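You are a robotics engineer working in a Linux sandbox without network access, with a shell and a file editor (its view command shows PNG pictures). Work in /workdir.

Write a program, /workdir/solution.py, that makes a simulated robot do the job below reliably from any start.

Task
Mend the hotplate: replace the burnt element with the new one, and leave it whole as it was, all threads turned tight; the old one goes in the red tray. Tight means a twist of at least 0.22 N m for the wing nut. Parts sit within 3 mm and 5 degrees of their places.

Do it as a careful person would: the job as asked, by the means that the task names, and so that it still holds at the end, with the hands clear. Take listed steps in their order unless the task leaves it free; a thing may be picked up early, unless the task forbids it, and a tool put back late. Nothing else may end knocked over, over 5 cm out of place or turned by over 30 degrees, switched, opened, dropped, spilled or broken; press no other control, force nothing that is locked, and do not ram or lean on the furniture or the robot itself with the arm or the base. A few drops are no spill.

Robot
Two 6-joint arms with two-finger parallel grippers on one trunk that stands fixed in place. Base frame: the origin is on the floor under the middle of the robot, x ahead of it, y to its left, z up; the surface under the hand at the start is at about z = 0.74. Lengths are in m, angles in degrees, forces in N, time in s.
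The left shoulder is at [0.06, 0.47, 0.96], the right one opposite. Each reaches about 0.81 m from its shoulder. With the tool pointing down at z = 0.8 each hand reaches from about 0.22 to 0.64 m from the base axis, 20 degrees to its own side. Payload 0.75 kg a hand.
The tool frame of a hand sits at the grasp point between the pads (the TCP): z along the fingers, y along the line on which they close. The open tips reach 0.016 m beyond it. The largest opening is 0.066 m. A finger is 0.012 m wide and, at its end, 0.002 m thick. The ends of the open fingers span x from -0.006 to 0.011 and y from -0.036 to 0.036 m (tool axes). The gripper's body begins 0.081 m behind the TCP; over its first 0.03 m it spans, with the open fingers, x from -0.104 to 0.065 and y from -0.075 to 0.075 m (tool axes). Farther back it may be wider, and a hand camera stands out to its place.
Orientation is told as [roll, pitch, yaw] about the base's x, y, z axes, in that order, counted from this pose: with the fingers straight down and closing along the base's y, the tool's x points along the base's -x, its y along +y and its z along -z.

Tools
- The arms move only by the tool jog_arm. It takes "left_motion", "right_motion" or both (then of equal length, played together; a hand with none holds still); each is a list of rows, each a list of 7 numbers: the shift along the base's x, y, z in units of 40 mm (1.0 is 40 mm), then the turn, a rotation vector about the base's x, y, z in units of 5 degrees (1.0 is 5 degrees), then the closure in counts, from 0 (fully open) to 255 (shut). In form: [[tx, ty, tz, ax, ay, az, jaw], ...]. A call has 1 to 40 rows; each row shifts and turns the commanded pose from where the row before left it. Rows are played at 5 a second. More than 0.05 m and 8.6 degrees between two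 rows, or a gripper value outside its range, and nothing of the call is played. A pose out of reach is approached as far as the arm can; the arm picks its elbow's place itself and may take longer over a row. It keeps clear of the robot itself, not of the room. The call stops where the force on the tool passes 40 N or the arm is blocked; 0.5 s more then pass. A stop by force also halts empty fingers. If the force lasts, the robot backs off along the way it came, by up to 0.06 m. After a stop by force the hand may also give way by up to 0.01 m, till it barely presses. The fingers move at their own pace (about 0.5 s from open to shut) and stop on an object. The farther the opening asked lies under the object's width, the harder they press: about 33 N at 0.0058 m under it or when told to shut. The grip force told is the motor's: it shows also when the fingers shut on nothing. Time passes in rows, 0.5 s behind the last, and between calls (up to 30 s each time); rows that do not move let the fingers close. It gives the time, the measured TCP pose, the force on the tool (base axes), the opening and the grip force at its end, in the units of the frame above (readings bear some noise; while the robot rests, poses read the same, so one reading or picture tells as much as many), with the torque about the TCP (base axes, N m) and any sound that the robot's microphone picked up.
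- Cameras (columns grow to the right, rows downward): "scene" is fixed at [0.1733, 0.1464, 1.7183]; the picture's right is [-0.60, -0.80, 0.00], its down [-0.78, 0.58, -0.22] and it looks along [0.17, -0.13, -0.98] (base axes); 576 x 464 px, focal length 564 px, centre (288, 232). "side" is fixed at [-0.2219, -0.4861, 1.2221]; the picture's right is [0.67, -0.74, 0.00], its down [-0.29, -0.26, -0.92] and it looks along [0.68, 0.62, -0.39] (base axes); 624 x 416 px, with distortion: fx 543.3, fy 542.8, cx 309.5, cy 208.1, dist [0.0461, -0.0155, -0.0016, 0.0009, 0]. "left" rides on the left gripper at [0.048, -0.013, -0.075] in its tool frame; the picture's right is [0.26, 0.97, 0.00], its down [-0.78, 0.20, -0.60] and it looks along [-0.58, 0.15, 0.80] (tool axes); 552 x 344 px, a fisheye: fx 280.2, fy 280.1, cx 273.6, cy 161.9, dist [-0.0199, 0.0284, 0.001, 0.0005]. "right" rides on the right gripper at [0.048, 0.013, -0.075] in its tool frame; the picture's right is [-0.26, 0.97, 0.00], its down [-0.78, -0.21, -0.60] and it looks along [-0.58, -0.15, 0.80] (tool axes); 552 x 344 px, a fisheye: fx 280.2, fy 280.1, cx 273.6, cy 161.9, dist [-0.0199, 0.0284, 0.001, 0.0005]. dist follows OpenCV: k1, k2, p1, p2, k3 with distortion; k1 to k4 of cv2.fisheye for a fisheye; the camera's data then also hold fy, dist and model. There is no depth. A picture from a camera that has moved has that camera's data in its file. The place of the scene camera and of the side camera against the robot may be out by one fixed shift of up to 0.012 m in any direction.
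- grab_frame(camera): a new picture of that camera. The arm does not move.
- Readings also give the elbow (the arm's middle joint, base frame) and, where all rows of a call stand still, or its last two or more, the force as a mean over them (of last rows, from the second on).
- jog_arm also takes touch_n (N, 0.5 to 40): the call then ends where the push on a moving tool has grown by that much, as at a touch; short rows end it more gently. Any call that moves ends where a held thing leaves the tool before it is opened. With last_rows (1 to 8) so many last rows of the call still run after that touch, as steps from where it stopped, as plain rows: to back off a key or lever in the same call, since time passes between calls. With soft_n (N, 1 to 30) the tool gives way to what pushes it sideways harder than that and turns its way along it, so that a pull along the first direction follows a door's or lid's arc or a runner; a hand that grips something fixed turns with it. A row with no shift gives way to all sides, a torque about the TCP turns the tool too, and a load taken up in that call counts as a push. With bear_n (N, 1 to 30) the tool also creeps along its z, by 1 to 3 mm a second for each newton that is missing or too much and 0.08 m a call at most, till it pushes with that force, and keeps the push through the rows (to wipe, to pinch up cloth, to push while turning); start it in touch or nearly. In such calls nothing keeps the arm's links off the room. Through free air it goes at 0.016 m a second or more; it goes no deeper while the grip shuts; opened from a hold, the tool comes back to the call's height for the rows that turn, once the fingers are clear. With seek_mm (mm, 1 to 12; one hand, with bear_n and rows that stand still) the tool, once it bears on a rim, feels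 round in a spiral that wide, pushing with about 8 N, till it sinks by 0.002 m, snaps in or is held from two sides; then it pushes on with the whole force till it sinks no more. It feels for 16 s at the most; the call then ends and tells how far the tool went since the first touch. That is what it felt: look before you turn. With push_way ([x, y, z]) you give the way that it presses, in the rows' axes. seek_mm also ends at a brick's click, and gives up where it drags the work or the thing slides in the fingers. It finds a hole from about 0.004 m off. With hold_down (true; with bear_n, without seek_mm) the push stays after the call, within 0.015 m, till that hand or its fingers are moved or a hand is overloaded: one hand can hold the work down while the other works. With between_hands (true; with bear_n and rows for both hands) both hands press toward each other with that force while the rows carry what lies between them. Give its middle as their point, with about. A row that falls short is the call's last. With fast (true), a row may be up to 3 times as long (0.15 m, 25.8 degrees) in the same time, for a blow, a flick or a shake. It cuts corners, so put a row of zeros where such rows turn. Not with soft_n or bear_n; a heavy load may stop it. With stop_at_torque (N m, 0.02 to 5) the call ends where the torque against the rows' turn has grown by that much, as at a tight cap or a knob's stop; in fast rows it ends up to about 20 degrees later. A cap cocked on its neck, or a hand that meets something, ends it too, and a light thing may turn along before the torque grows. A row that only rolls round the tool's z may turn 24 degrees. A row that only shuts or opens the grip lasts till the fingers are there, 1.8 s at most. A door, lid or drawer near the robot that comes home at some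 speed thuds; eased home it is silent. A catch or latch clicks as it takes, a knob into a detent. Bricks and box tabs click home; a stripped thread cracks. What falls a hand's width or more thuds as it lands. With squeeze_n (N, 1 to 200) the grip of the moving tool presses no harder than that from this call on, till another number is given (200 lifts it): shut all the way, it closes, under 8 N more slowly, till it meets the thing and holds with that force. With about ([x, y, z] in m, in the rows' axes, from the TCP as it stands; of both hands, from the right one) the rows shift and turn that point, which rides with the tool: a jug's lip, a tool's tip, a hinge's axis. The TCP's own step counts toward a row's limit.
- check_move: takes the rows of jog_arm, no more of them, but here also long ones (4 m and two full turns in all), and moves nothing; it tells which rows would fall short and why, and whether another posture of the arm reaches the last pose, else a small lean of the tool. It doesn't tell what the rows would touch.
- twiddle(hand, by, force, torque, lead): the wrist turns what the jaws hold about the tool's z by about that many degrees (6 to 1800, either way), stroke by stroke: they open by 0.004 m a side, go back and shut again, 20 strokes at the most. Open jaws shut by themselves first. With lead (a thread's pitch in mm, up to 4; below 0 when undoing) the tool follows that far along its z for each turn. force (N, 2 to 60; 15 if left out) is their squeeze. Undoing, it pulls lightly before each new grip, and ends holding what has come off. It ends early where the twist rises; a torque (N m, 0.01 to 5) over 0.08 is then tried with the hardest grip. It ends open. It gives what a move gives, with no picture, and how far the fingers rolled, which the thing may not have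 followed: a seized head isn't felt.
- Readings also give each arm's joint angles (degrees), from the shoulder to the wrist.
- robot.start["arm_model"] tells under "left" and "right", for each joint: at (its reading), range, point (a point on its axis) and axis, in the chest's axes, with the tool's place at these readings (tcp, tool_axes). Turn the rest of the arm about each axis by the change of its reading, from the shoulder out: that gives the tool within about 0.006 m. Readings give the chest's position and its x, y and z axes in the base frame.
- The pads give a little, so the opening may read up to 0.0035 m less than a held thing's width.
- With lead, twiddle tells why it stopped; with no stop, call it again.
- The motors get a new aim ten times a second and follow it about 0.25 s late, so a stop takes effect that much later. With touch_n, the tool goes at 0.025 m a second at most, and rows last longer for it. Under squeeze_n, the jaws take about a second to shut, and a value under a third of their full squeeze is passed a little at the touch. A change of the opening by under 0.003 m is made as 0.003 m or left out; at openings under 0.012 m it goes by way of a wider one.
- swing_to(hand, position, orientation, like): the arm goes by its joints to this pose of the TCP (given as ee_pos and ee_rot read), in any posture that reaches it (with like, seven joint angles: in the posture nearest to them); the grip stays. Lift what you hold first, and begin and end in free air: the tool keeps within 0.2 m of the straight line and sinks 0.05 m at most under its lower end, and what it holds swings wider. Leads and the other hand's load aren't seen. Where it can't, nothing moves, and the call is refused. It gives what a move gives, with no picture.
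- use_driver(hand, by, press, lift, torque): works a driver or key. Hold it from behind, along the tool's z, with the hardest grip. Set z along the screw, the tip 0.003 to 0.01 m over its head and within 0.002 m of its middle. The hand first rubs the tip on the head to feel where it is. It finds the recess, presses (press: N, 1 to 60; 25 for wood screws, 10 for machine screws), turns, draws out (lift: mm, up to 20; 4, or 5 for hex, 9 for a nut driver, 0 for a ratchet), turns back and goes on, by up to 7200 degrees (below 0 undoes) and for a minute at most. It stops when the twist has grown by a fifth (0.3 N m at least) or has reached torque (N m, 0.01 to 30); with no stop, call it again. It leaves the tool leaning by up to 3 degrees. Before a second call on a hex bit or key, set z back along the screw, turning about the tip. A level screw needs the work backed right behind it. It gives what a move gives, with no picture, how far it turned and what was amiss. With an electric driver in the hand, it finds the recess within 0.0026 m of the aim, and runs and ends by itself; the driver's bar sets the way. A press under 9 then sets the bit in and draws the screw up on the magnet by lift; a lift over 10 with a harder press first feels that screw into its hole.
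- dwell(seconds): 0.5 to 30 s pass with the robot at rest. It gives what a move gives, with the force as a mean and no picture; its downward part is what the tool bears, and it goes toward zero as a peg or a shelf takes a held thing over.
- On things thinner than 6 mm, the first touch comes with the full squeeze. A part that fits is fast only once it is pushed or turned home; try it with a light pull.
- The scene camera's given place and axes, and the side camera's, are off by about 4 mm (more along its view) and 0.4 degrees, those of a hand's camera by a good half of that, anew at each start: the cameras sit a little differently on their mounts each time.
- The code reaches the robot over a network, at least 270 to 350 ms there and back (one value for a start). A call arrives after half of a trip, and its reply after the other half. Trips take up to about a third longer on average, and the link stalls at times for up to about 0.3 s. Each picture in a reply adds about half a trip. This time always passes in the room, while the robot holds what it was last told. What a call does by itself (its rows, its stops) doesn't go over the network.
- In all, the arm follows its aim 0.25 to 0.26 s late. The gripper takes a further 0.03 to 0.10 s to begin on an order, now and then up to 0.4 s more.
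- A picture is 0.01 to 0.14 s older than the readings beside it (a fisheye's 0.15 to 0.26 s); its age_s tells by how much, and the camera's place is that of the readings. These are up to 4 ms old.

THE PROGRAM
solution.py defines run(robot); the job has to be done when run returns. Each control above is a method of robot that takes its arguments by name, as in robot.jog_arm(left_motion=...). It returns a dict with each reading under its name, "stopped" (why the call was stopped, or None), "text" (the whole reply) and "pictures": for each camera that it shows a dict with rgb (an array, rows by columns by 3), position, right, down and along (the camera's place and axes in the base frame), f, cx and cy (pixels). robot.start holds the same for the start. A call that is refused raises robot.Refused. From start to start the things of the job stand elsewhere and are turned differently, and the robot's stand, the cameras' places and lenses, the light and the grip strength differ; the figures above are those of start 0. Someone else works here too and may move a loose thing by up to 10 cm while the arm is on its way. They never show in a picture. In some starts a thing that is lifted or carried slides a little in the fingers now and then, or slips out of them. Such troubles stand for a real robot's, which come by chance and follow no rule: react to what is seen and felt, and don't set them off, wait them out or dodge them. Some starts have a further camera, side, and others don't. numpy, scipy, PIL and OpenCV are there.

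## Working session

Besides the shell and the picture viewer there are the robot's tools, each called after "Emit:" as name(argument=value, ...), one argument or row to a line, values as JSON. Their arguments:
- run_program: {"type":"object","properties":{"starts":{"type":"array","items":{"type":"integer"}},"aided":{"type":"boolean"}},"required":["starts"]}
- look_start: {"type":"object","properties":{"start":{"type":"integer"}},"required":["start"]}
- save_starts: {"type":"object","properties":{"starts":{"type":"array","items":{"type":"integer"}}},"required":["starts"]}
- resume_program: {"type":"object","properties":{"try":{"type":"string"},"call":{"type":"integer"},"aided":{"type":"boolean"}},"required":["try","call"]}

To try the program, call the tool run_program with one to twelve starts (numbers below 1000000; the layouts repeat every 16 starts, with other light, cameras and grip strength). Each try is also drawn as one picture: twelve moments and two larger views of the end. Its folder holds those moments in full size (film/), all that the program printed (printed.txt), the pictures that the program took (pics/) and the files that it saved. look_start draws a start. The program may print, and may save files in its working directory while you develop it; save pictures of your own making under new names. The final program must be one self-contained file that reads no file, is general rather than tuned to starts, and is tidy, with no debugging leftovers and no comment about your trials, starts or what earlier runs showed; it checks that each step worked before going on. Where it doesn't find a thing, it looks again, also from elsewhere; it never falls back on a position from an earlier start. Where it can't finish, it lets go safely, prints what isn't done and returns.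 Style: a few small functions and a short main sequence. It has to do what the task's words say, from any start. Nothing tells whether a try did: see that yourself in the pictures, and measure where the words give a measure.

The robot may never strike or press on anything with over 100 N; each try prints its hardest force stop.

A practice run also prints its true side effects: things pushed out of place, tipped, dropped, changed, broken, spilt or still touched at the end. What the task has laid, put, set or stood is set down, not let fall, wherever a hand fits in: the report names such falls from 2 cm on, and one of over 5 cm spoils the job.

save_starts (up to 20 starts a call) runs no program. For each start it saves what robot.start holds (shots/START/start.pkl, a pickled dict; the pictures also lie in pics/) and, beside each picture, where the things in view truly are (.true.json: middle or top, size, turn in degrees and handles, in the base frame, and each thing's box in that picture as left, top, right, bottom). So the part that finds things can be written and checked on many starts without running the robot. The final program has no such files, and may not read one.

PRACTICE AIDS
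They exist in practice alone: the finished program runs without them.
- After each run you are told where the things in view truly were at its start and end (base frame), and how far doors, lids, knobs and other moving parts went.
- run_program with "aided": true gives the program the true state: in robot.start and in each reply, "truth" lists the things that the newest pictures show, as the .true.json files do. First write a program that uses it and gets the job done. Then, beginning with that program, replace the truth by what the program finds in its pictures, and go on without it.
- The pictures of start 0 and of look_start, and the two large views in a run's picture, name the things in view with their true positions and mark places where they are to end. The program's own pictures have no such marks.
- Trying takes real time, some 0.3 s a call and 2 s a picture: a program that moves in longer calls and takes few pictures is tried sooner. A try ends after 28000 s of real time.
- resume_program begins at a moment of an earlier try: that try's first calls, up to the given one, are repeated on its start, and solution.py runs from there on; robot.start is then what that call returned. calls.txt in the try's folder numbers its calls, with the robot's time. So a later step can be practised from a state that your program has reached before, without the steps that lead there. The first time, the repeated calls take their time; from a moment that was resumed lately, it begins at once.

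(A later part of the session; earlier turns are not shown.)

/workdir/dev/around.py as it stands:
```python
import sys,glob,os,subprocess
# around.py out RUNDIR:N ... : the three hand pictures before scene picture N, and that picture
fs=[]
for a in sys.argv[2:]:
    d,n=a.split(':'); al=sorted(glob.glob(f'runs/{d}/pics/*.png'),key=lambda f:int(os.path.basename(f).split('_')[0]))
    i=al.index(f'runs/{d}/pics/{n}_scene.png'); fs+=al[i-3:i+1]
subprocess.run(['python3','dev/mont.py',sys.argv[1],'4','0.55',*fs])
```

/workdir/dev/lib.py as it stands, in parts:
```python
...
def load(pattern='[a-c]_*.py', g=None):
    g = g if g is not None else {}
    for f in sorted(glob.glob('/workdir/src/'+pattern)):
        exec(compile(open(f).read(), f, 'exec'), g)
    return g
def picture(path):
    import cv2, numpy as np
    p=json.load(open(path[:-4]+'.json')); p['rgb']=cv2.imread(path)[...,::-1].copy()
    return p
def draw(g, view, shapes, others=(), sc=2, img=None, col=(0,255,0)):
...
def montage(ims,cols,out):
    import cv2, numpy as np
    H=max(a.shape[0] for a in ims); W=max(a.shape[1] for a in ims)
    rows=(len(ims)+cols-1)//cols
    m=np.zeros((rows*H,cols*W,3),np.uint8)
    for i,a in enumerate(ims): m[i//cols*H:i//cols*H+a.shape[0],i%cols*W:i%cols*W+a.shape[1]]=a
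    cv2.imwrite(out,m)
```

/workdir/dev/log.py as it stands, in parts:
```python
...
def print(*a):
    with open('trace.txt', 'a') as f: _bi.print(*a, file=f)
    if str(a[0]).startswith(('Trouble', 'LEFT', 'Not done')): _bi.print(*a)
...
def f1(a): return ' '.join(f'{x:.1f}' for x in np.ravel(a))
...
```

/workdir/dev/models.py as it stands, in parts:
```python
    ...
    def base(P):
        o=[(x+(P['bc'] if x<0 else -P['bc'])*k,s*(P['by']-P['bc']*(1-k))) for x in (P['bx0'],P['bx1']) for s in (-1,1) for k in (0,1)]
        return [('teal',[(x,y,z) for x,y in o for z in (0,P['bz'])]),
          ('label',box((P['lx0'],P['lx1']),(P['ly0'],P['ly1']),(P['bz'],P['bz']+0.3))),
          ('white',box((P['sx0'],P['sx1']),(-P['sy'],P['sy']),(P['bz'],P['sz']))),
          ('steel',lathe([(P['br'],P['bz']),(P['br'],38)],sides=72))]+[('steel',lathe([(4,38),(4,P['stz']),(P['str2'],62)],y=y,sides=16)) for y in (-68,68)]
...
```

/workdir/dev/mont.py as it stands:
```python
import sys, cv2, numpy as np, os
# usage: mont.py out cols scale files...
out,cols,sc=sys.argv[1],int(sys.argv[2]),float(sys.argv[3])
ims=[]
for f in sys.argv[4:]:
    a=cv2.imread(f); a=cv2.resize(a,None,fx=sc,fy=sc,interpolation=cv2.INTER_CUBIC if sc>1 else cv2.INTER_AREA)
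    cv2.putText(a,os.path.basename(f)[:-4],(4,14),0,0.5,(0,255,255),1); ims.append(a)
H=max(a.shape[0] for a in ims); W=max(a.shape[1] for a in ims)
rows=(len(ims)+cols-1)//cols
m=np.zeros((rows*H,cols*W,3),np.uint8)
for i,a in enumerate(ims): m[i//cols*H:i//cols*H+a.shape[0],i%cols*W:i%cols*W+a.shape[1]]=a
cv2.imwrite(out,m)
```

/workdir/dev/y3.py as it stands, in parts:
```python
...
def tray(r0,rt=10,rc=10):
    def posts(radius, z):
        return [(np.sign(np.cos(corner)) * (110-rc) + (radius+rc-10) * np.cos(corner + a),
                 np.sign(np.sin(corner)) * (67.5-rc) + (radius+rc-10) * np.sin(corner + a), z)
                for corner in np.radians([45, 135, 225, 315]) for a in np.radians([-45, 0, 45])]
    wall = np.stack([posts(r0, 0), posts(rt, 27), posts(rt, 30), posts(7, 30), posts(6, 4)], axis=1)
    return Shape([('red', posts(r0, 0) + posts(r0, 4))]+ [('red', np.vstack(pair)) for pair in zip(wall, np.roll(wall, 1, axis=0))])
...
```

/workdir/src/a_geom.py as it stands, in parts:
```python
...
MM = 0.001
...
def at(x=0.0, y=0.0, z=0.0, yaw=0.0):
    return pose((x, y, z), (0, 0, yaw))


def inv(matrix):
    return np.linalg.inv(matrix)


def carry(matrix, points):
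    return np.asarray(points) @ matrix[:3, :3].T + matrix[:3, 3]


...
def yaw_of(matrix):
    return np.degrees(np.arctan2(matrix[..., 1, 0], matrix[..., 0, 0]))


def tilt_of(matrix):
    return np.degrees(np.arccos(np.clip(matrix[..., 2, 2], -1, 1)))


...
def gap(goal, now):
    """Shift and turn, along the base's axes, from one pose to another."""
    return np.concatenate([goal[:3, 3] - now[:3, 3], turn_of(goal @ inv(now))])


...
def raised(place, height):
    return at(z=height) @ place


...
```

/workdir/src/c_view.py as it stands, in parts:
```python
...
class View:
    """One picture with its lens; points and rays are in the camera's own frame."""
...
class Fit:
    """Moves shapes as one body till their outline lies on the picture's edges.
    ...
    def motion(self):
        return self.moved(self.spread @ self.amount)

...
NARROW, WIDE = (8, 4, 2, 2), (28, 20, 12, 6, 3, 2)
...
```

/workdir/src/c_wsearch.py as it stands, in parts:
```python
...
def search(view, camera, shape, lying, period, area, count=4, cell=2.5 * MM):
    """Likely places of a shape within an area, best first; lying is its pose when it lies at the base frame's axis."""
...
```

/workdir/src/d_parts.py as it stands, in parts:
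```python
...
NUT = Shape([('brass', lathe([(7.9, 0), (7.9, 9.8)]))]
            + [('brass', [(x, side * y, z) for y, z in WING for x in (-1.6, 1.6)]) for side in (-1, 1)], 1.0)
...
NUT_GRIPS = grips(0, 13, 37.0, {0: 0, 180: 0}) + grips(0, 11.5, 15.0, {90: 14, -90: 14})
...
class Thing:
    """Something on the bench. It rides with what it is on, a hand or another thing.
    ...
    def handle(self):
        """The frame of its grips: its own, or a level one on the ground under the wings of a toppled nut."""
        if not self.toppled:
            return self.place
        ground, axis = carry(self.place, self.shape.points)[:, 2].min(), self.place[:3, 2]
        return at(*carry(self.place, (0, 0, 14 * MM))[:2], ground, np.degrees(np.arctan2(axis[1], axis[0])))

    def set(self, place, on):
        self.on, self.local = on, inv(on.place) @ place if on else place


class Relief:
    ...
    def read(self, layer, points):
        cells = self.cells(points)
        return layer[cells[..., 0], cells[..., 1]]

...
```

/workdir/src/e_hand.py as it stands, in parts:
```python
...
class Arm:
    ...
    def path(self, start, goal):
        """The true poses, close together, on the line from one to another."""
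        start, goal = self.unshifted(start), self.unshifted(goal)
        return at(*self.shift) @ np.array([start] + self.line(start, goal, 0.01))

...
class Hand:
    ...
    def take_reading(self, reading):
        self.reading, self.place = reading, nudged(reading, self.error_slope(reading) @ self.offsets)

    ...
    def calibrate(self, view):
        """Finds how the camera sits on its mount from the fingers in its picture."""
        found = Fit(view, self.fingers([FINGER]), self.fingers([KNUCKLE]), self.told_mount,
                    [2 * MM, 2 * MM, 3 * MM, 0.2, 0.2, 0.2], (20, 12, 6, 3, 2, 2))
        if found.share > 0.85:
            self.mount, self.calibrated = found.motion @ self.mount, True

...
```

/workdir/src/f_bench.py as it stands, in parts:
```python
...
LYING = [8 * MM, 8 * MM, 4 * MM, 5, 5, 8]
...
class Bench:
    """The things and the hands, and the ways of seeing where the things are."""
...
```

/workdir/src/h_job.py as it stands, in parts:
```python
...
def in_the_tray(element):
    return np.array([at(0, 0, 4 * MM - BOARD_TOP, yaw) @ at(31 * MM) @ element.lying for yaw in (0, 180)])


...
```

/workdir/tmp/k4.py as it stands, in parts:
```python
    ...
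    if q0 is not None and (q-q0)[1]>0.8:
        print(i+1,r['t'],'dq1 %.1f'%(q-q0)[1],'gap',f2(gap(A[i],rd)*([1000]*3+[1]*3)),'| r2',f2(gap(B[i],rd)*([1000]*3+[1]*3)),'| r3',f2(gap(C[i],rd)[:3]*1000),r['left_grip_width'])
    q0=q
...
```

```bash
cd /workdir && cat src/c_view.py
```

```text
# ---------------------------------------------------------------- pictures

class View:
    """One picture with its lens; points and rays are in the camera's own frame."""

    def __init__(self, picture):
        self.rgb = np.asarray(picture['rgb'], np.float32)
        self.told = np.eye(4)
        self.told[:3] = np.column_stack([picture[k] for k in ('right', 'down', 'along', 'position')])
        self.told = pose(self.told[:3, 3], turn_of(self.told))
        self.focal = np.array([picture['f'], picture.get('fy', picture['f'])])
        self.centre = np.array([picture['cx'], picture['cy']])
        self.dist = np.array(picture.get('dist', np.zeros(5)), float)
        self.fisheye = picture.get('model') == 'fisheye'
        gains = self.balance()
        self.rgb = np.minimum(self.rgb * gains, 255 * gains.min())

    def balance(self):
        """Gains that give grey surfaces the board's colour: those of the bench, if the picture shows most of it."""
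        bench = self.project(carry(inv(self.told), level_grid((0.3, -0.2), (0.5, 0.45), 5 * MM) + (0, 0, BOARD_TOP)))
        shown = self.inside(bench)
        pixels = self.sample(bench)[shown] if shown.mean() > 0.8 else self.rgb[::4, ::4].reshape(-1, 3)
        pixels = pixels[(pixels.min(axis=1) > 55) & (pixels.max(axis=1) < 190)]
        grey = np.ones(3)
        for spread in (0.22, 0.12, 0.06):
            shares = pixels / grey
            near = pixels[np.abs(shares / shares.mean(axis=1, keepdims=True) - 1).max(axis=1) < spread]
            if len(near) < 100:
                break
            grey = np.median(near, axis=0)
        return (PAINT['board'] / grey if grey[0] > 1 else grey).astype(np.float32)

    def bend(self, angles):
        """Distance from the picture's centre, in focal lengths, of rays at these angles off the axis."""
        if self.fisheye:
            return angles * np.polyval([*self.dist[::-1], 1], angles ** 2)
        flat = np.tan(np.minimum(angles, 1.0))
        return flat * np.polyval([*self.dist[[4, 1, 0]], 1], flat ** 2)

    def project(self, points):
        angles = np.arctan2(np.linalg.norm(points[..., :2], axis=-1), points[..., 2])
        return self.centre + self.focal * unit(points[..., :2]) * self.bend(angles)[..., None]

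    def rays(self, pixels):
        flat = (pixels - self.centre) / self.focal
        table = np.linspace(0, 1.5 if self.fisheye else 1.0, 400)
        angles = np.interp(np.linalg.norm(flat, axis=-1), self.bend(table), table)[..., None]
        return np.concatenate([unit(flat) * np.sin(angles), np.cos(angles)], axis=-1)

    def inside(self, pixels, margin=3):
        within = ((pixels > margin) & (pixels < np.array(self.rgb.shape[1::-1]) - 1 - margin)).all(axis=-1)
        return within & (np.linalg.norm((pixels - self.centre) / self.focal, axis=-1) < 1.05)

    def sample(self, pixels):
        return cv2.remap(self.rgb, pixels.astype(np.float32), None, cv2.INTER_LINEAR,
                         borderMode=cv2.BORDER_REPLICATE)

    def without(self, pieces):
        """The same view with some convex pieces, given by their corners, painted over."""
        view, mask = copy(self), np.zeros(self.rgb.shape[:2], np.uint8)
        for corners in pieces:
            if corners[:, 2].min() > 0.02:
                cv2.fillConvexPoly(mask, cv2.convexHull(np.int32(self.project(corners).round())), 1)
        view.rgb = np.where(cv2.dilate(mask, np.ones((7, 7)))[..., None], np.float32(PAINT['board']), self.rgb)
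        return view


def first_hit(scene, rays):
    """Distance and paint of what each ray meets in a scene, a list of (shape, pose in the camera's frame)."""
    depth, paint = np.full(len(rays), np.inf), np.tile(np.array(PAINT['board'], float), (len(rays), 1))
    for shape, place in scene:
        reach, colour = shape.hit(inv(place)[:3, 3], rays @ place[:3, :3])
        nearer = reach < depth
        depth[nearer], paint[nearer] = reach[nearer], colour[nearer]
    return depth, paint


class Outline:
    """The visible outline of some shapes: points, the way out in the picture, and the change of colour there."""

    def __init__(self, view, shapes, others=(), most=700):
        points, ways, outs, paints = [], [], [], []
        for shape, place in shapes:
            rim = shape.rim(inv(place)[:3, 3])
            points.append(carry(place, shape.points[rim]))
            ways.append(shape.ways[rim] @ place[:3, :3].T)
            outs.append(shape.normals[rim].sum(axis=1) @ place[:3, :3].T)
            paints.append(shape.paint[shape.piece[rim]])
        points, ways, outs, paints = map(np.vstack, (points, ways, outs, paints))
        keep = np.nonzero(view.inside(view.project(points)))[0]
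        keep = keep[np.linspace(0, len(keep) - 1, min(len(keep), 2 * most)).astype(int)]
        points, ways, outs, paints = points[keep], ways[keep], outs[keep], paints[keep]
        pixels, far = view.project(points), np.linalg.norm(points, axis=1)
        across = unit(view.project(points + 1e-4 * ways) - pixels)[:, ::-1] * (1, -1)
        across *= np.sign(np.sum(across * (view.project(points + 1e-4 * outs) - pixels), axis=1))[:, None]
        scene = [*shapes, *others]
        near_in, paint_in = first_hit(scene, view.rays(pixels - 0.8 * across))
        near_out, paint_out = first_hit(scene, view.rays(pixels + 1.5 * across))
        same = (paint_out == paints).all(axis=1)
        seen = (paint_in == paints).all(axis=1) & (np.abs(near_in - far) < 0.008 + 0.02 * far)
        seen &= near_out > far + np.where(same, 0.008, -0.003 - 0.01 * far)
        seen &= ~same | (paints == PAINT['steel']).all(axis=1)
        seen &= paints.any(axis=1)
        paint_out[~paint_out.any(axis=1)] = PAINT['steel']
        self.points, self.across, step = points[seen], across[seen], (paints - paint_out)[seen]
        self.plain = np.abs(step).max(axis=1, initial=0) < 15
        step[self.plain] = 30
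        tint = step - 0.75 * step.mean(axis=1, keepdims=True)
        self.tint = tint / np.sum(tint * step, axis=1, keepdims=True)

    def edges(self, view, pixels, reach):
        """Offsets across the outline, and how strongly the expected change of colour shows at each."""
        offsets = np.arange(-reach - 1.5, reach + 1.6, 0.5)
        colours = view.sample(pixels[:, None] + offsets[:, None] * self.across[:, None])
        signal = np.einsum('ijk,ik->ij', colours, self.tint)
        drop = (signal[:, :-4] + signal[:, 1:-3] - signal[:, 3:-1] - signal[:, 4:]) / 2
        drop[self.plain] = np.abs(drop[self.plain])
        return offsets[2:-2], drop

    def match(self, view, pixels, reach):
        """Offset of the best edge within reach of each point, and a weight for it."""
        offsets, drop = self.edges(view, pixels, reach)
        peak = (drop[:, 1:-1] >= drop[:, :-2]) & (drop[:, 1:-1] > drop[:, 2:])
        merit = peak * np.tanh(2 * drop[:, 1:-1]) * np.exp(-(offsets[1:-1] / (reach + 1)) ** 2)
        best, rows = merit.argmax(axis=1) + 1, np.arange(len(drop))
        before, top, after = (drop[rows, best + k] for k in (-1, 0, 1))
        fine = np.clip(0.25 * (after - before) / np.maximum(2 * top - before - after, 1e-6), -0.25, 0.25)
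        weight = np.clip((top - 0.08) / 0.2, 0, 1) * peak[rows, best - 1]
        return offsets[best] + fine, weight * np.where(self.plain, 0.4, 1)


class Fit:
    """Moves shapes as one body till their outline lies on the picture's edges.

    Each column of spread is one way in which they may be off, in the frame pivot: three lengths, three angles.
    motion is the result in the camera's frame, share the part of the outline found, count its number of points.
    """

    def __init__(self, view, shapes, others, pivot, spread, reaches=(10, 6, 3, 2), begin=None):
        self.view, self.pivot = view, pivot
        self.spread = np.diag(spread) if np.ndim(spread) == 1 else spread
        self.amount = np.zeros(self.spread.shape[1]) if begin is None else begin
        self.sureness, self.share, self.count = np.eye(len(self.amount)), 0.0, 0
        for reach in reaches:
            outline = Outline(view, [(shape, self.motion @ place) for shape, place in shapes], others)
            self.share, self.count = 0.0, len(outline.points)
            if self.count < 8:
                break
            points = carry(inv(self.motion), outline.points)
            for _ in range(3):
                self.improve(outline, points, reach)

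    @property
    def motion(self):
        return self.moved(self.spread @ self.amount)

    @property
    def merit(self):
        return self.share * self.count / (self.count + 30)

    def moved(self, twist):
        return self.pivot @ pose(twist[:3], twist[3:]) @ inv(self.pivot)

    def improve(self, outline, points, reach):
        twist, nudges = self.spread @ self.amount, np.array([1e-6] * 3 + [1e-3] * 3)
        pixels = self.view.project(carry(self.moved(twist), points))
        miss, weight = outline.match(self.view, pixels, reach)
        shifts = [self.view.project(carry(self.moved(twist + nudge), points)) - pixels for nudge in np.diag(nudges)]
        slope = np.sum(np.array(shifts) * outline.across, axis=2).T / nudges @ self.spread
        step = np.zeros(len(self.amount))
        for scale in (0.6, 0.4, 0.25):
            trust = weight / (1 + ((miss - slope @ step) / (scale * reach)) ** 2) ** 2 / (0.5 + 0.25 * reach) ** 2
            self.sureness = slope.T @ (trust[:, None] * slope) + np.eye(len(step))
            step = np.linalg.solve(self.sureness, slope.T @ (trust * miss) - self.amount)
        self.amount = self.amount + step
        counted = np.where(outline.plain, 0.2, 1)
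        self.share = np.sum(counted * (weight > 0.15) * (np.abs(miss - slope @ step) < 1.0)) / counted.sum()


NARROW, WIDE = (8, 4, 2, 2), (28, 20, 12, 6, 3, 2)


def best_fit(fits, good=0.7, best=None):
    """The best of some fits; it goes no further than the first good one."""
    for fit in fits:
        if not best or fit.merit > best.merit + 0.03:
            best = fit
        if best.share > good and best.count > 40:
            break
    return best


def seen_by(camera, things):
    return [(thing.shape, camera @ thing.place) for thing in things]
```

```bash
cd /workdir && sed -n 443,462p runs/036_start425/trace.txt | sed 's/ M \([-0-9. ]*\) w / w /; s/| lean/|/g; s/ yaw / y/g' | cut -c1-260
cat > dev/false_alarm.py <<'EOF'
import sys; sys.path.insert(0,'dev')
from lib import *
import numpy as np
g=load('[a-g]_*.py'); globals().update(g)
np.set_printoptions(precision=1,suppress=True,linewidth=200)
def pp(T):
    z=T[:3,2]; return f"{T[:3,3]*1000} lean {np.degrees(np.arcsin(z[:2]))} tilt {tilt_of(T):.1f} yaw {yaw_of(T):.1f}"
ims=[]
for run,ns in [('035_start511',[(643,646,648),(657,660,662),(672,675,677),(686,689,691),(700,703,705)])]:
  for tri in ns:
    for n in tri:
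        v=View(picture(f'runs/{run}/pics/{n}_left.png')); cam=inv(v.told)
        nut=Thing('nut',NUT,180,NUT_GRIPS)
        c=carry(v.told,(0,0,0.1))
        best=None
        for z in (0,0.006,-0.006):
          for place in search(v,cam,NUT,nut.lying,180,((0.40,0.22),(0.48,0.33))):
            for r in (NARROW,WIDE):
                p=raised(place,z)
                f=Fit(v,[(NUT,cam@p)],[],cam@p,LYING,r)
                if best is None or f.merit>best.merit: best=f
        P=v.told@best.motion@best.pivot
        print(n,f'{best.share:.2f}/{best.count}',pp(P))
        ims.append(draw(g,v,[(NUT,cam@P)],sc=3)[:500,500:1200])
montage(ims[:6],3,'tmp/fa.png')
EOF
python3 dev/false_alarm.py
```

```text
     #543 find hotplate True 0.85/571/n1 d 0.3 -0.6 0.0 0.0 0.0 0.1 at (445.3 87.4 752.0 | 0.0 0.0 y0.6) on None TRUE [([0.42, 0.079, 0.783], -90.0, 0)]
     #543 find tray True 0.93/660/n1 d 0.6 -0.1 0.0 0.0 0.0 -0.1 at (-22.5 -368.1 0.0 | 0.0 0.0 y-0.2) on None TRUE [([0.421, -0.287, 0.767], -90.0, 0)]
     #543 find board True 0.91/298/n1 d -0.2 0.2 0.0 0.0 0.0 0.3 at (-0.3 2.4 0.0 | 0.0 0.0 y0.5) on None TRUE [([0.4, 0.08, 0.754], -90.0, 0)]
     #543 find burnt element True 0.82/826/n1 d 3.4 1.9 -0.6 -0.2 -0.3 0.3 at (8.9 -365.6 -22.7 | 4.9 0.7 y0.3) on None TRUE [([0.421, -0.286, 0.768], -90.0, 5)]
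     #543 find left wing nut True 0.94/120/n2 d -58.3 1.5 -1.5 -3.8 1.2 3.6 at (-66.9 175.9 -2.2 | 0.3 2.5 y4.9) on None TRUE [([0.461, 0.205, 0.763], -85.0, 0), ([0.371, 0.251, 0.763], 91.0, 0)]
     #543 find right wing nut True 0.90/136/n1 d 0.6 -8.0 17.4 -17.0 -23.8 -11.4 at (-69.6 164.6 16.8 | -20.0 19.1 y-7.9) on None TRUE [([0.461, 0.205, 0.763], -85.0, 0), ([0.371, 0.251, 0.763], 91.0, 0)]
  plan left wing nut left w37 cost 2.6 from (-66.2 176.9 19.8 | 4.3 2.8 y-175.2) to (-0.4 68.4 72.7 | -2.8 2.8 y-45.0) last True 0.1s
[1006.3 #545] left go miss 2.2 1.0 4.6 -0.2 -0.1 0.2 (-57.9 62.7 195.4 | 0.1 -0.2 y-46.6) F -8.2 9.2 -2.7 w 66.0 q6 -0.5 
     #546 loc left hotplate 0.90/578/n1 d -0.3 -1.7 0.1 -0.3 -0.1 0.1
     #546 loc left hotplate 0.89/577/n1 d -0.0 -0.1 0.1 0.0 0.0 0.1
[1009.7 #547] left go miss 1.2 0.1 4.6 -0.2 -0.5 -0.0 (-114.4 205.5 142.5 | 0.5 -0.2 y-35.0) F 8.3 -7.6 -1.3 w 66.0 q6 0.0 
     #548 loc left hotplate 0.92/260/n1 d -1.0 1.3 -0.2 0.1 -0.0 -0.1
     #548 find left wing nut True 0.98/65/n3 d -2.5 -2.6 0.1 3.0 0.5 -3.5 at (-69.5 173.3 -2.1 | 0.9 -0.5 y1.4) on None TRUE [([0.461, 0.205, 0.763], -85.0, 0), ([0.371, 0.251, 0.763], 91.0, 0)]
  plan left wing nut left w37 cost 0.3 from (-69.2 173.1 19.9 | 0.9 -0.5 y1.4) to (0.0 68.0 72.7 | -0.0 -0.0 y0.0) last True 0.1s
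[1015.2 #550] left go miss 2.5 -1.4 0.4 -0.4 -0.4 0.0 (-71.0 174.1 72.2 | 1.3 -1.0 y1.4) F -8.2 6.4 2.8 w 55.0 q6 36.7 
[1016.8 #551] left go miss 0.6 0.0 -0.2 -0.1 0.0 0.0 (-69.2 172.8 60.1 | 0.9 -0.6 y1.4) F 0.5 -0.9 3.8 w 55.0 q6 36.7 
     #552 loc left hotplate 0.89/28/n2 d 0.0 0.0 0.0 -0.0 0.0 -0.0
     #552 find left wing nut True 0.97/61/n3 d -0.9 0.3 2.1 -0.8 -0.5 0.3 at (-70.4 173.6 -0.0 | 0.4 0.3 y1.7) on None TRUE [([0.461, 0.205, 0.763], -85.0, 0), ([0.371, 0.251, 0.763], 91.0, 0)]
[1019.7 #553] left go miss -0.1 0.8 1.0 -0.2 -0.3 0.1 (-70.1 173.0 28.0 | 0.7 0.2 y1.7) F 2.2 -2.1 4.0 w 55.0 q6 36.2 
     #554 loc left hotplate 0.63/38/n2 d 0.0 0.0 0.0 -0.0 0.0 0.0
643 0.98/134 [426.8 278.5 748.2] lean [1.2 3.8] tilt 4.0 yaw 178.2
646 0.98/134 [429.  281.5 753.2] lean [2.2 1.2] tilt 2.5 yaw 0.4
648 0.93/133 [429.5 282.5 753.6] lean [2.3 0.5] tilt 2.4 yaw 1.0
657 0.98/137 [424.5 280.2 753.6] lean [0.8 1.3] tilt 1.5 yaw 179.2
660 0.95/134 [428.5 281.9 753.7] lean [2.  0.7] tilt 2.1 yaw 0.6
662 0.89/133 [429.2 282.2 753.9] lean [2.2 1.6] tilt 2.7 yaw 0.4
672 1.00/133 [424.6 280.1 752.7] lean [1.3 2.3] tilt 2.6 yaw 179.1
675 0.94/135 [428.7 281.5 752.9] lean [2.3 0.8] tilt 2.4 yaw 0.4
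677 0.91/133 [429.3 282.4 753.8] lean [2.5 1.3] tilt 2.8 yaw 0.6
686 0.98/136 [426.8 279.4 748.3] lean [ 1.2 -0. ] tilt 1.2 yaw 0.1
689 0.95/135 [428.3 281.8 753.7] lean [2.2 1. ] tilt 2.4 yaw 0.5
691 0.93/133 [429.5 282.6 753.7] lean [2.4 1. ] tilt 2.6 yaw 0.7
700 1.00/138 [426.2 279.2 750.6] lean [0.3 2. ] tilt 2.0 yaw 179.5
703 0.96/134 [428.2 281.7 754.1] lean [2.  1.7] tilt 2.6 yaw 0.1
705 0.87/133 [429.6 282.5 753.7] lean [2.3 1.1] tilt 2.6 yaw 0.5
```

```bash
cd /workdir && grep -n "^class Hand" -A112 src/e_hand.py | cut -d- -f2- | cut -c1-140; grep -n "def picture" -A12 src/e_hand.py; grep -n "def let_go" -B8 -A8 src/e_hand.py; cat dev/replay.py | head -50
```

```text
151:class Hand:
    """An arm with its gripper and camera. Poses given to it are true ones; it corrects its own readings."""

    def __init__(self, robot, side):
        self.robot, self.side, self.reply, self.arm = robot, side, robot.start, Arm(robot.start, side)
        self.place = self.reading = self.command = self.arm.rest
        self.offsets = np.zeros(9)
        self.doubt = np.diag([1.5, 1, 1, 4, 1.5, 1.5, 0.008, 0.008, 0.008]) ** 2
        self.bias, self.jaw = np.zeros(6), 0
        self.mount = self.told_mount = inv(View(robot.start['pictures'][side]).told) @ self.reading
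        self.home = at(0.27, 0.96 * self.arm.shoulder[1], BOARD_TOP + 0.19) @ DOWN
        self.load = self.hold = None
        self.drags = [0.1]  # the twists read while the wrist rolled freely
        self.in_step = self.calibrated = self.located = False

    def __getitem__(self, name):
        return np.array(self.reply[f'{self.side}_{name}'], float)

    def call(self, tool, **arguments):
        try:
            self.reply = getattr(self.robot, tool)(**arguments)
        except self.robot.Refused as refusal:
            self.in_step = False
            raise Trouble(f'{tool} was refused: {refusal}') from refusal
        self.take_reading(told_pose(self.reply, self.side))

    def error_slope(self, tool):
        """How the true pose differs from the reading: by an offset in each joint, and by a shift."""
        return np.hstack([self.arm.slope(tool), np.eye(6)[:, :3]])

    def take_reading(self, reading):
        self.reading, self.place = reading, nudged(reading, self.error_slope(reading) @ self.offsets)

    def reading_for(self, goal):
        """What the pose will read when the tool is truly at goal."""
        reading = self.arm.unshifted(goal)
        for _ in range(2):
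            reading = nudged(goal, -self.error_slope(reading) @ self.offsets)
        return reading

    def aim(self, reading, way):
        """The command under which the arm, coming this way, gets to a reading."""
        return nudged(reading, self.arm.slope(reading) @ (self.arm.lag(reading, way) + self.bias))

    def get_in_step(self):
        """Gives the arm a known command again, after a stop; it needs free air."""
        if not self.in_step:
            self.bias = np.zeros(6)
            command = self.aim(self.reading, 0)
            position = command[:3, 3].round(4)
            angles = Rotation.from_matrix((command @ DOWN)[:3, :3]).as_euler('xyz', degrees=True)
            self.call('swing_to', hand=self.side, position=position.tolist(), orientation=angles.tolist(),
                      like=self['joint angles'].tolist())
            self.command, self.in_step = pose(position, turn_of(command)), True

    def play(self, steps, rest=2, **options):
        """Plays rows, each a commanded pose or an opening of the fingers; returns why it was stopped, if it was."""
        rows, commands = [], [self.command]
        for step in [*steps, *[None] * rest]:
            if np.ndim(step) == 0 and step is not None:
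                self.jaw = round(255 * (1 - min(step, FULL_WIDTH) / FULL_WIDTH))
            commands.append(pose(step[:3, 3].round(4), turn_of(step)) if np.ndim(step) else commands[-1])
            rows.append([*(gap(commands[-1], commands[-2]) / ROW).round(6).tolist(), self.jaw])
        for first in range(0, len(rows), 40):
            self.call('jog_arm', **{f'{self.side}_motion': rows[first:first + 40]}, **options)
            self.command = commands[min(first + 40, len(rows))]
            stopped = self.reply['stopped'] or 'out of reach' in self.reply['text'] and 'it fell short'
            if stopped:
                self.command, self.in_step = self.reading, False
            if self.load and self['grip_width'] < self.hold.width - 6 * MM:
                lost = self.load
                self.let_go(None)
                raise Trouble(f'the {lost.name} slipped out of the fingers')
            if stopped:
                return stopped
        return None

    def slide(self):
        """How far the load has slid or turned in the fingers since they shut, in mm or degrees."""
        moved = inv(self.hold.tool) @ inv(self.load.local)
        return max(np.linalg.norm(moved[:3, 3]) / MM, np.linalg.norm(turn_of(moved)) / 2)

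    def let_go(self, onto):
        self.load.set(self.load.place, onto)
        self.load = None

    def go(self, *goals, pace=0.03):
        """Moves along straight lines through true poses."""
        readings = [self.reading] + [self.reading_for(goal) for goal in goals]
        ways = np.clip(np.diff([self.arm.solve(reading) for reading in readings], axis=0) / 0.3, -1, 1)
        commands = [self.command] + [self.aim(*pair) for pair in zip(readings[1:], ways)]
        stopped = self.play([row for ends in zip(commands, commands[1:]) for row in self.arm.line(*ends, pace)])
        if stopped:
            raise Trouble(f'the {self.side} hand was held up: {stopped}')

    def turns_for(self, miss, wrist):
        """The turns of the joints that make up for a miss; without the wrist, for its shift alone."""
        slope = self.arm.slope(self.reading)
        if wrist:
            return np.linalg.solve(slope, miss)
        return np.append(np.linalg.solve(slope[:3, :3], miss[:3]), np.zeros(3))

    def turn_joints(self, turns, way, push=0.0):
        """Turns the joints a little, and adds what it takes to push upward with so many newtons."""
        slope = self.arm.slope(self.reading)
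        command = self.aim(nudged(self.reading, slope @ turns), way)
        command = nudged(command, slope @ (np.degrees(slope[2] * push) / STIFFNESS))
        return self.play(self.arm.line(self.command, command, 8 * MM))

    def settle(self, goal, within=0.5 * MM, tries=15):
        """Brings the tool to a nearby goal. The wrist sticks and slips, so the last bit is left to the big joints."""
        for attempt in range(tries):
            miss, slack = gap(goal, self.place), within * (1 + attempt / 7)
315:    def picture(self):
316-        view = View(self.robot.grab_frame(camera=self.side)['pictures'][self.side])
317-        self.take_reading(view.told @ self.told_mount)
318-        return view
319-
320-    def calibrate(self, view):
321-        """Finds how the camera sits on its mount from the fingers in its picture."""
322-        found = Fit(view, self.fingers([FINGER]), self.fingers([KNUCKLE]), self.told_mount,
323-                    [2 * MM, 2 * MM, 3 * MM, 0.2, 0.2, 0.2], (20, 12, 6, 3, 2, 2))
324-        if found.share > 0.85:
325-            self.mount, self.calibrated = found.motion @ self.mount, True
326-
327-    def locate(self, view, landmarks, others, shifts=((0, 0),)):
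225-                return stopped
226-        return None
227-
228-    def slide(self):
229-        """How far the load has slid or turned in the fingers since they shut, in mm or degrees."""
230-        moved = inv(self.hold.tool) @ inv(self.load.local)
231-        return max(np.linalg.norm(moved[:3, 3]) / MM, np.linalg.norm(turn_of(moved)) / 2)
232-
233:    def let_go(self, onto):
234-        self.load.set(self.load.place, onto)
235-        self.load = None
236-
237-    def go(self, *goals, pace=0.03):
238-        """Moves along straight lines through true poses."""
239-        readings = [self.reading] + [self.reading_for(goal) for goal in goals]
240-        ways = np.clip(np.diff([self.arm.solve(reading) for reading in readings], axis=0) / 0.3, -1, 1)
241-        commands = [self.command] + [self.aim(*pair) for pair in zip(readings[1:], ways)]
import sys,re; sys.path.insert(0,'/workdir/dev')
from lib import *
import cv2, numpy as np, json, pickle, glob
g=load('*.py'); exec(open('/workdir/dev/log.py').read(),g); del g['print']; globals().update({k:v for k,v in g.items() if k!='__builtins__'})
class R: pass
def replay(run,ck,call):
    """bench of checkpoint ck, and the picture of that call"""
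    r=R(); bench,_=restore(r,f'{run}/ck_{ck}.pkl')
    log,st,_=pickle.load(open(f'{run}/log.pkl','rb')); r.start=st
    first=int(re.search(r'at call (\d+)',open(f'{run}/trace.txt').read()).group(1))
    grabs=[i+1+first for i,l in enumerate(log) if l[0]=='grab_frame']
    pics=sorted((p for p in glob.glob(f'{run}/pics/*.png') if not os.path.basename(p).startswith('000')),key=lambda p:int(os.path.basename(p).split('_')[0]))
    path=pics[len(pics)-len(grabs)+grabs.index(call)]; cam=log[call-1-first][1]['camera']; assert cam in path,(cam,path)
    v=View(picture(path)); h=next((h for h in bench.hands if h.side==cam),None)
    if h:
        h.reply=next(l[2] for l in log[:call-first][::-1] if l[0]!='grab_frame'); h.take_reading(v.told@h.told_mount)
    return bench,h,v,log[call-1-first][2]
```

Emit:
save_starts(
  starts=[511,425],
)

```text
shots/511: start.pkl, pics/000_scene.true.json, pics/000_right.true.json, pics/000_left.true.json, pics/000_side.true.json
shots/425: start.pkl, pics/000_scene.true.json, pics/000_right.true.json, pics/000_left.true.json, pics/000_side.true.json
```

```bash
cd /workdir && cat > dev/relook.py <<'EOF'
# replays all the looks of an unaided run on its saved pictures, from the survey at picture FROM on
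import sys; sys.path.insert(0,'/workdir/dev')
from lib import *
import numpy as np, pickle, glob
g=load('*.py'); exec(open('/workdir/dev/log.py').read(),g); del g['print']; globals().update({k:v for k,v in g.items() if k!='__builtins__'})
run,start=sys.argv[1],sys.argv[2]
class R:
    start=pickle.load(open(f'shots/{start}/start.pkl','rb'))
    queue=[]
    def grab_frame(s,camera):
        return {'pictures':{camera:picture(f'runs/{run}/pics/{s.queue.pop(0)}_{camera}.png')}}
r=R(); b=Bench(r); h=b.hands[0]
b.park=lambda *a:None
pics=sorted((os.path.basename(p)[:-4].split('_') for p in glob.glob(f'runs/{run}/pics/*.png')),key=lambda p:int(p[0]))
scenes=[n for n,c in pics if c=='scene']
r.queue=[scenes[1]]; b.survey(None)
first=[n for n,c in pics if c=='left'][1]
v=View(picture(f'runs/{run}/pics/{first}_left.png')); h.take_reading(v.told@h.told_mount); h.calibrate(v); print('calibrated',h.calibrated)
F=[]
_bf=g['best_fit']
def bf(*a,**k):
    x=_bf(*a,**k); F.append(f'{x.share:.2f}/{x.count}' if x else 'none'); return x
g['best_fit']=bf
H=lambda T: pp(inv(b.base.place)@T)
b.new.on,b.new.local=b.base,at()
b.burnt.set(b.tray.place@in_the_tray(b.burnt)[0],None)
for nut,xy in zip(b.nuts,eval(sys.argv[3])): nut.set(b.base.place@at(xy[0]*MM,xy[1]*MM,0),None)
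def survey(n):
    r.queue=[n]; F.clear()
    try: b.survey(b.nuts[0])
    except Exception as e: print('   survey went on to other cameras',repr(e))
    print(n,'survey',F,[H(x.place) for x in b.nuts])
def look(n,thing):
    r.queue=[n]; F.clear(); v=h.picture(); before=h.place; h.reply={**h.reply,'left_grip_width':W[0]}
    r.queue=[n]
    try: b.look(h,thing); t=''
    except Trouble as e: t=str(e)
    print(n,F,'hand moved',f1(gap(h.place,before)*([1000]*3+[1]*3)),'hand',H(h.place),'nut',H(b.nuts[0].place),t)
W=[0.066]
for seq in eval(sys.argv[4]):
    survey(seq[0]); W[0]=0.066; look(seq[1],None); look(seq[2],b.nuts[0]); W[0]=0.055; look(seq[3],b.nuts[0]); look(seq[4],b.nuts[0])
    print('    gaps',min((np.linalg.norm(gap(b.nuts[0].handle@k.tool,h.place)[3:]).round(1),f1(gap(b.nuts[0].handle@k.tool,h.place)*([1000]*3+[1]*3))) for k in NUT_GRIPS))
EOF
python3 dev/relook.py 035_start511 511 "[(-10,150),(-70,150)]" "[(652,655,657,660,662),(666,669,672,675,677),(681,684,686,689,691),(695,698,700,703,705)]"
```

```text
calibrated True
652 survey ['0.87/585', '0.86/427', '0.97/304', '0.90/827', '0.96/139', '0.99/141'] ['(-4.2 155.0 1.3 | lean 2.6 -1.1 yaw 2.6)', '(-65.6 155.9 1.3 | lean 2.6 -0.6 yaw 1.7)']
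655 ['0.88/520', '0.90/521'] hand moved 0.9 -7.6 -1.3 0.4 -2.0 0.8 hand (-49.5 50.9 205.3 | lean -0.9 0.5 yaw -40.9) nut (-4.2 155.0 1.3 | lean 2.6 -1.1 yaw 2.6) 
657 ['0.90/399', '0.97/136'] hand moved 0.1 1.7 -0.4 -0.2 0.1 -0.1 hand (-50.9 170.9 156.6 | lean -1.0 0.5 yaw -25.3) nut (-7.9 150.5 -1.2 | lean -0.7 -0.4 yaw 1.0) 
660 ['0.56/45', '0.90/135'] hand moved 0.0 0.0 0.0 -0.0 0.0 -0.0 hand (-7.0 148.1 67.4 | lean -1.4 0.0 yaw 0.6) nut (-8.0 150.7 -0.3 | lean 0.2 1.0 yaw 0.8) 
662 ['0.94/18', '0.88/134'] hand moved 0.0 0.0 0.0 0.0 0.0 -0.0 hand (-3.5 148.5 36.9 | lean -0.9 1.4 yaw 0.7) nut (-8.2 151.0 -0.9 | lean 0.6 1.1 yaw 1.0) 
    gaps (np.float64(1.5), '-4.5 2.9 -15.7 0.3 1.4 0.3')
666 survey ['0.88/586', '0.81/427', '0.95/304', '0.89/826', '0.94/139', '0.97/141'] ['(-4.1 155.4 1.1 | lean 3.0 -1.6 yaw 1.7)', '(-65.2 156.4 0.4 | lean 3.0 -1.0 yaw 1.5)']
669 ['0.88/650', '0.88/650'] hand moved -0.8 0.0 -0.3 -0.2 -0.3 0.1 hand (-94.8 99.8 195.0 | lean -1.3 0.5 yaw -40.3) nut (-4.1 155.4 1.1 | lean 3.0 -1.6 yaw 1.7) 
672 ['0.86/469', '0.98/129'] hand moved 0.0 0.1 -0.5 -0.1 0.2 0.1 hand (-62.0 174.0 156.5 | lean -1.2 0.7 yaw -26.3) nut (-8.0 150.3 -2.0 | lean -0.1 0.5 yaw 1.2) 
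675 ['0.58/50', '0.95/128'] hand moved 0.0 0.0 0.0 0.0 -0.0 0.0 hand (-5.9 150.7 66.6 | lean -1.1 1.1 yaw 0.9) nut (-7.9 150.6 -1.8 | lean 0.5 1.0 yaw 0.9) 
677 ['0.89/19', '0.90/126'] hand moved 0.0 0.0 0.0 0.0 0.0 0.0 hand (-3.1 148.6 36.1 | lean -1.1 1.3 yaw 0.8) nut (-8.5 151.2 -1.3 | lean 0.8 1.4 yaw 1.2) 
    gaps (np.float64(1.9), '-5.1 3.1 -15.5 -0.1 1.9 0.4')
681 survey ['0.89/585', '0.82/427', '0.93/304', '0.89/827', '0.98/140', '0.98/141'] ['(-4.1 155.3 1.0 | lean 2.3 -1.4 yaw 2.9)', '(-65.4 156.5 0.3 | lean 2.9 -0.3 yaw 1.9)']
684 ['0.90/542', '0.90/543'] hand moved 0.4 -1.3 1.4 0.4 -0.1 -0.1 hand (-64.1 46.2 208.3 | lean -1.1 0.3 yaw -41.2) nut (-4.1 155.3 1.0 | lean 2.3 -1.4 yaw 2.9) 
686 ['0.91/386', '0.94/136'] hand moved -0.2 0.6 -0.5 -0.1 0.2 0.0 hand (-50.3 173.9 154.7 | lean -0.9 0.4 yaw -25.6) nut (-7.6 150.5 -2.1 | lean -0.4 -1.4 yaw 1.5) 
689 ['0.58/49', '0.94/136'] hand moved 0.0 0.0 0.0 -0.0 -0.0 0.0 hand (-6.4 147.9 67.0 | lean -1.3 -1.0 yaw 1.3) nut (-8.3 150.5 -0.6 | lean 0.5 0.6 yaw 1.1) 
691 ['0.79/19', '0.92/130'] hand moved 0.0 0.0 0.0 -0.0 0.0 -0.0 hand (-4.6 148.6 36.8 | lean -0.7 1.2 yaw 0.8) nut (-8.2 151.2 -1.2 | lean 0.9 0.6 yaw 1.3) 
    gaps (np.float64(1.8), '-3.2 2.8 -16.0 0.5 1.6 0.5')
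695 survey ['0.88/586', '0.80/427', '0.94/304', '0.90/827', '0.98/140', '0.94/141'] ['(-4.2 155.3 1.1 | lean 2.3 -1.5 yaw 2.7)', '(-65.5 156.3 0.4 | lean 3.2 -0.7 yaw 1.5)']
698 ['0.91/521', '0.91/521'] hand moved 0.3 -0.8 0.6 0.0 -0.2 -0.0 hand (-53.9 56.9 209.4 | lean -1.3 0.5 yaw -40.9) nut (-4.2 155.3 1.1 | lean 2.3 -1.5 yaw 2.7) 
700 ['0.94/342', '0.99/137'] hand moved -0.1 1.0 -0.2 -0.0 0.2 -0.1 hand (-40.2 175.9 158.5 | lean -0.7 0.2 yaw -25.3) nut (-7.1 150.3 -2.0 | lean -1.4 0.6 yaw 1.1) 
703 ['0.66/51', '0.95/135'] hand moved 0.0 0.0 0.0 0.0 0.0 0.0 hand (-7.0 150.2 68.2 | lean -2.2 0.8 yaw 0.6) nut (-8.2 151.0 -0.5 | lean 0.4 0.9 yaw 0.9) 
705 ['0.95/19', '0.87/133'] hand moved 0.0 0.0 0.0 0.0 -0.0 0.0 hand (-6.3 148.6 35.9 | lean -0.4 1.2 yaw 0.4) nut (-8.1 151.4 -0.7 | lean 0.7 0.7 yaw 0.9) 
    gaps (np.float64(1.3), '-1.5 3.1 -14.6 0.5 1.1 0.5')
```

```bash
cd /workdir && cat > dev/gomiss.py <<'EOF'
import re,glob,numpy as np
M=[]
for f in sorted(glob.glob('runs/0[23]*/trace.txt')):
    L=open(f).read().split('\n')
    for i,l in enumerate(L):
        m=re.search(r'(left|right) go miss ((?:-?[\d.]+ ){6})',l)
        if m and i+4<len(L):
            nxt=[x for x in L[i+1:i+7] if x.startswith('[')][:2]
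            if len(nxt)==2 and 'settled' in nxt[0] and 'gripped' in nxt[1]:
                M.append([float(x) for x in m.group(2).split()])
M=np.array(M); print(len(M))
np.set_printoptions(precision=1,suppress=True)
print('percentiles 0 1 10 50 90 99 100'); print(np.percentile(M,[0,1,10,50,90,99,100],axis=0))
print('norm',np.percentile(np.linalg.norm(M[:,:3],axis=1),[50,90,99,100]))
print('old measure',np.percentile(np.linalg.norm(M[:,:3]-[0,0,7],axis=1),[50,90,99,100]))
EOF
python3 dev/gomiss.py; grep -n "bias" src/*.py; python3 dev/around.py tmp/tr35.png $(for s in 504 505 506 508; do n=$(ls runs/035_start$s/pics | grep scene.png | sort -n | sed -n 3p | cut -d_ -f1); echo 035_start$s:$n; done) 035_start511:441
```

```text
862
percentiles 0 1 10 50 90 99 100
[[-5.9 -4.2 -8.  -0.8 -1.2 -0.6]
 [-3.8 -2.1 -6.1 -0.5 -0.5 -0.4]
 [-2.  -0.9 -3.3 -0.2 -0.1 -0.2]
 [-0.4  0.3 -1.3  0.1  0.2 -0. ]
 [ 0.9  1.5  0.6  0.4  0.6  0.2]
 [ 1.9  2.9  3.   0.7  1.1  0.4]
 [ 9.1  3.9  4.   1.3  1.5  0.5]]
norm [2.  4.1 7.3 9.9]
old measure [ 8.4 10.5 13.5 15.8]
src/e_hand.py:159:        self.bias, self.jaw = np.zeros(6), 0
src/e_hand.py:193:        return nudged(reading, self.arm.slope(reading) @ (self.arm.lag(reading, way) + self.bias))
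src/e_hand.py:198:            self.bias = np.zeros(6)
src/e_hand.py:274:            self.bias = np.clip(self.bias + 0.7 * np.abs(way) * np.clip(short, -0.4, 0.4), -1, 1)
```

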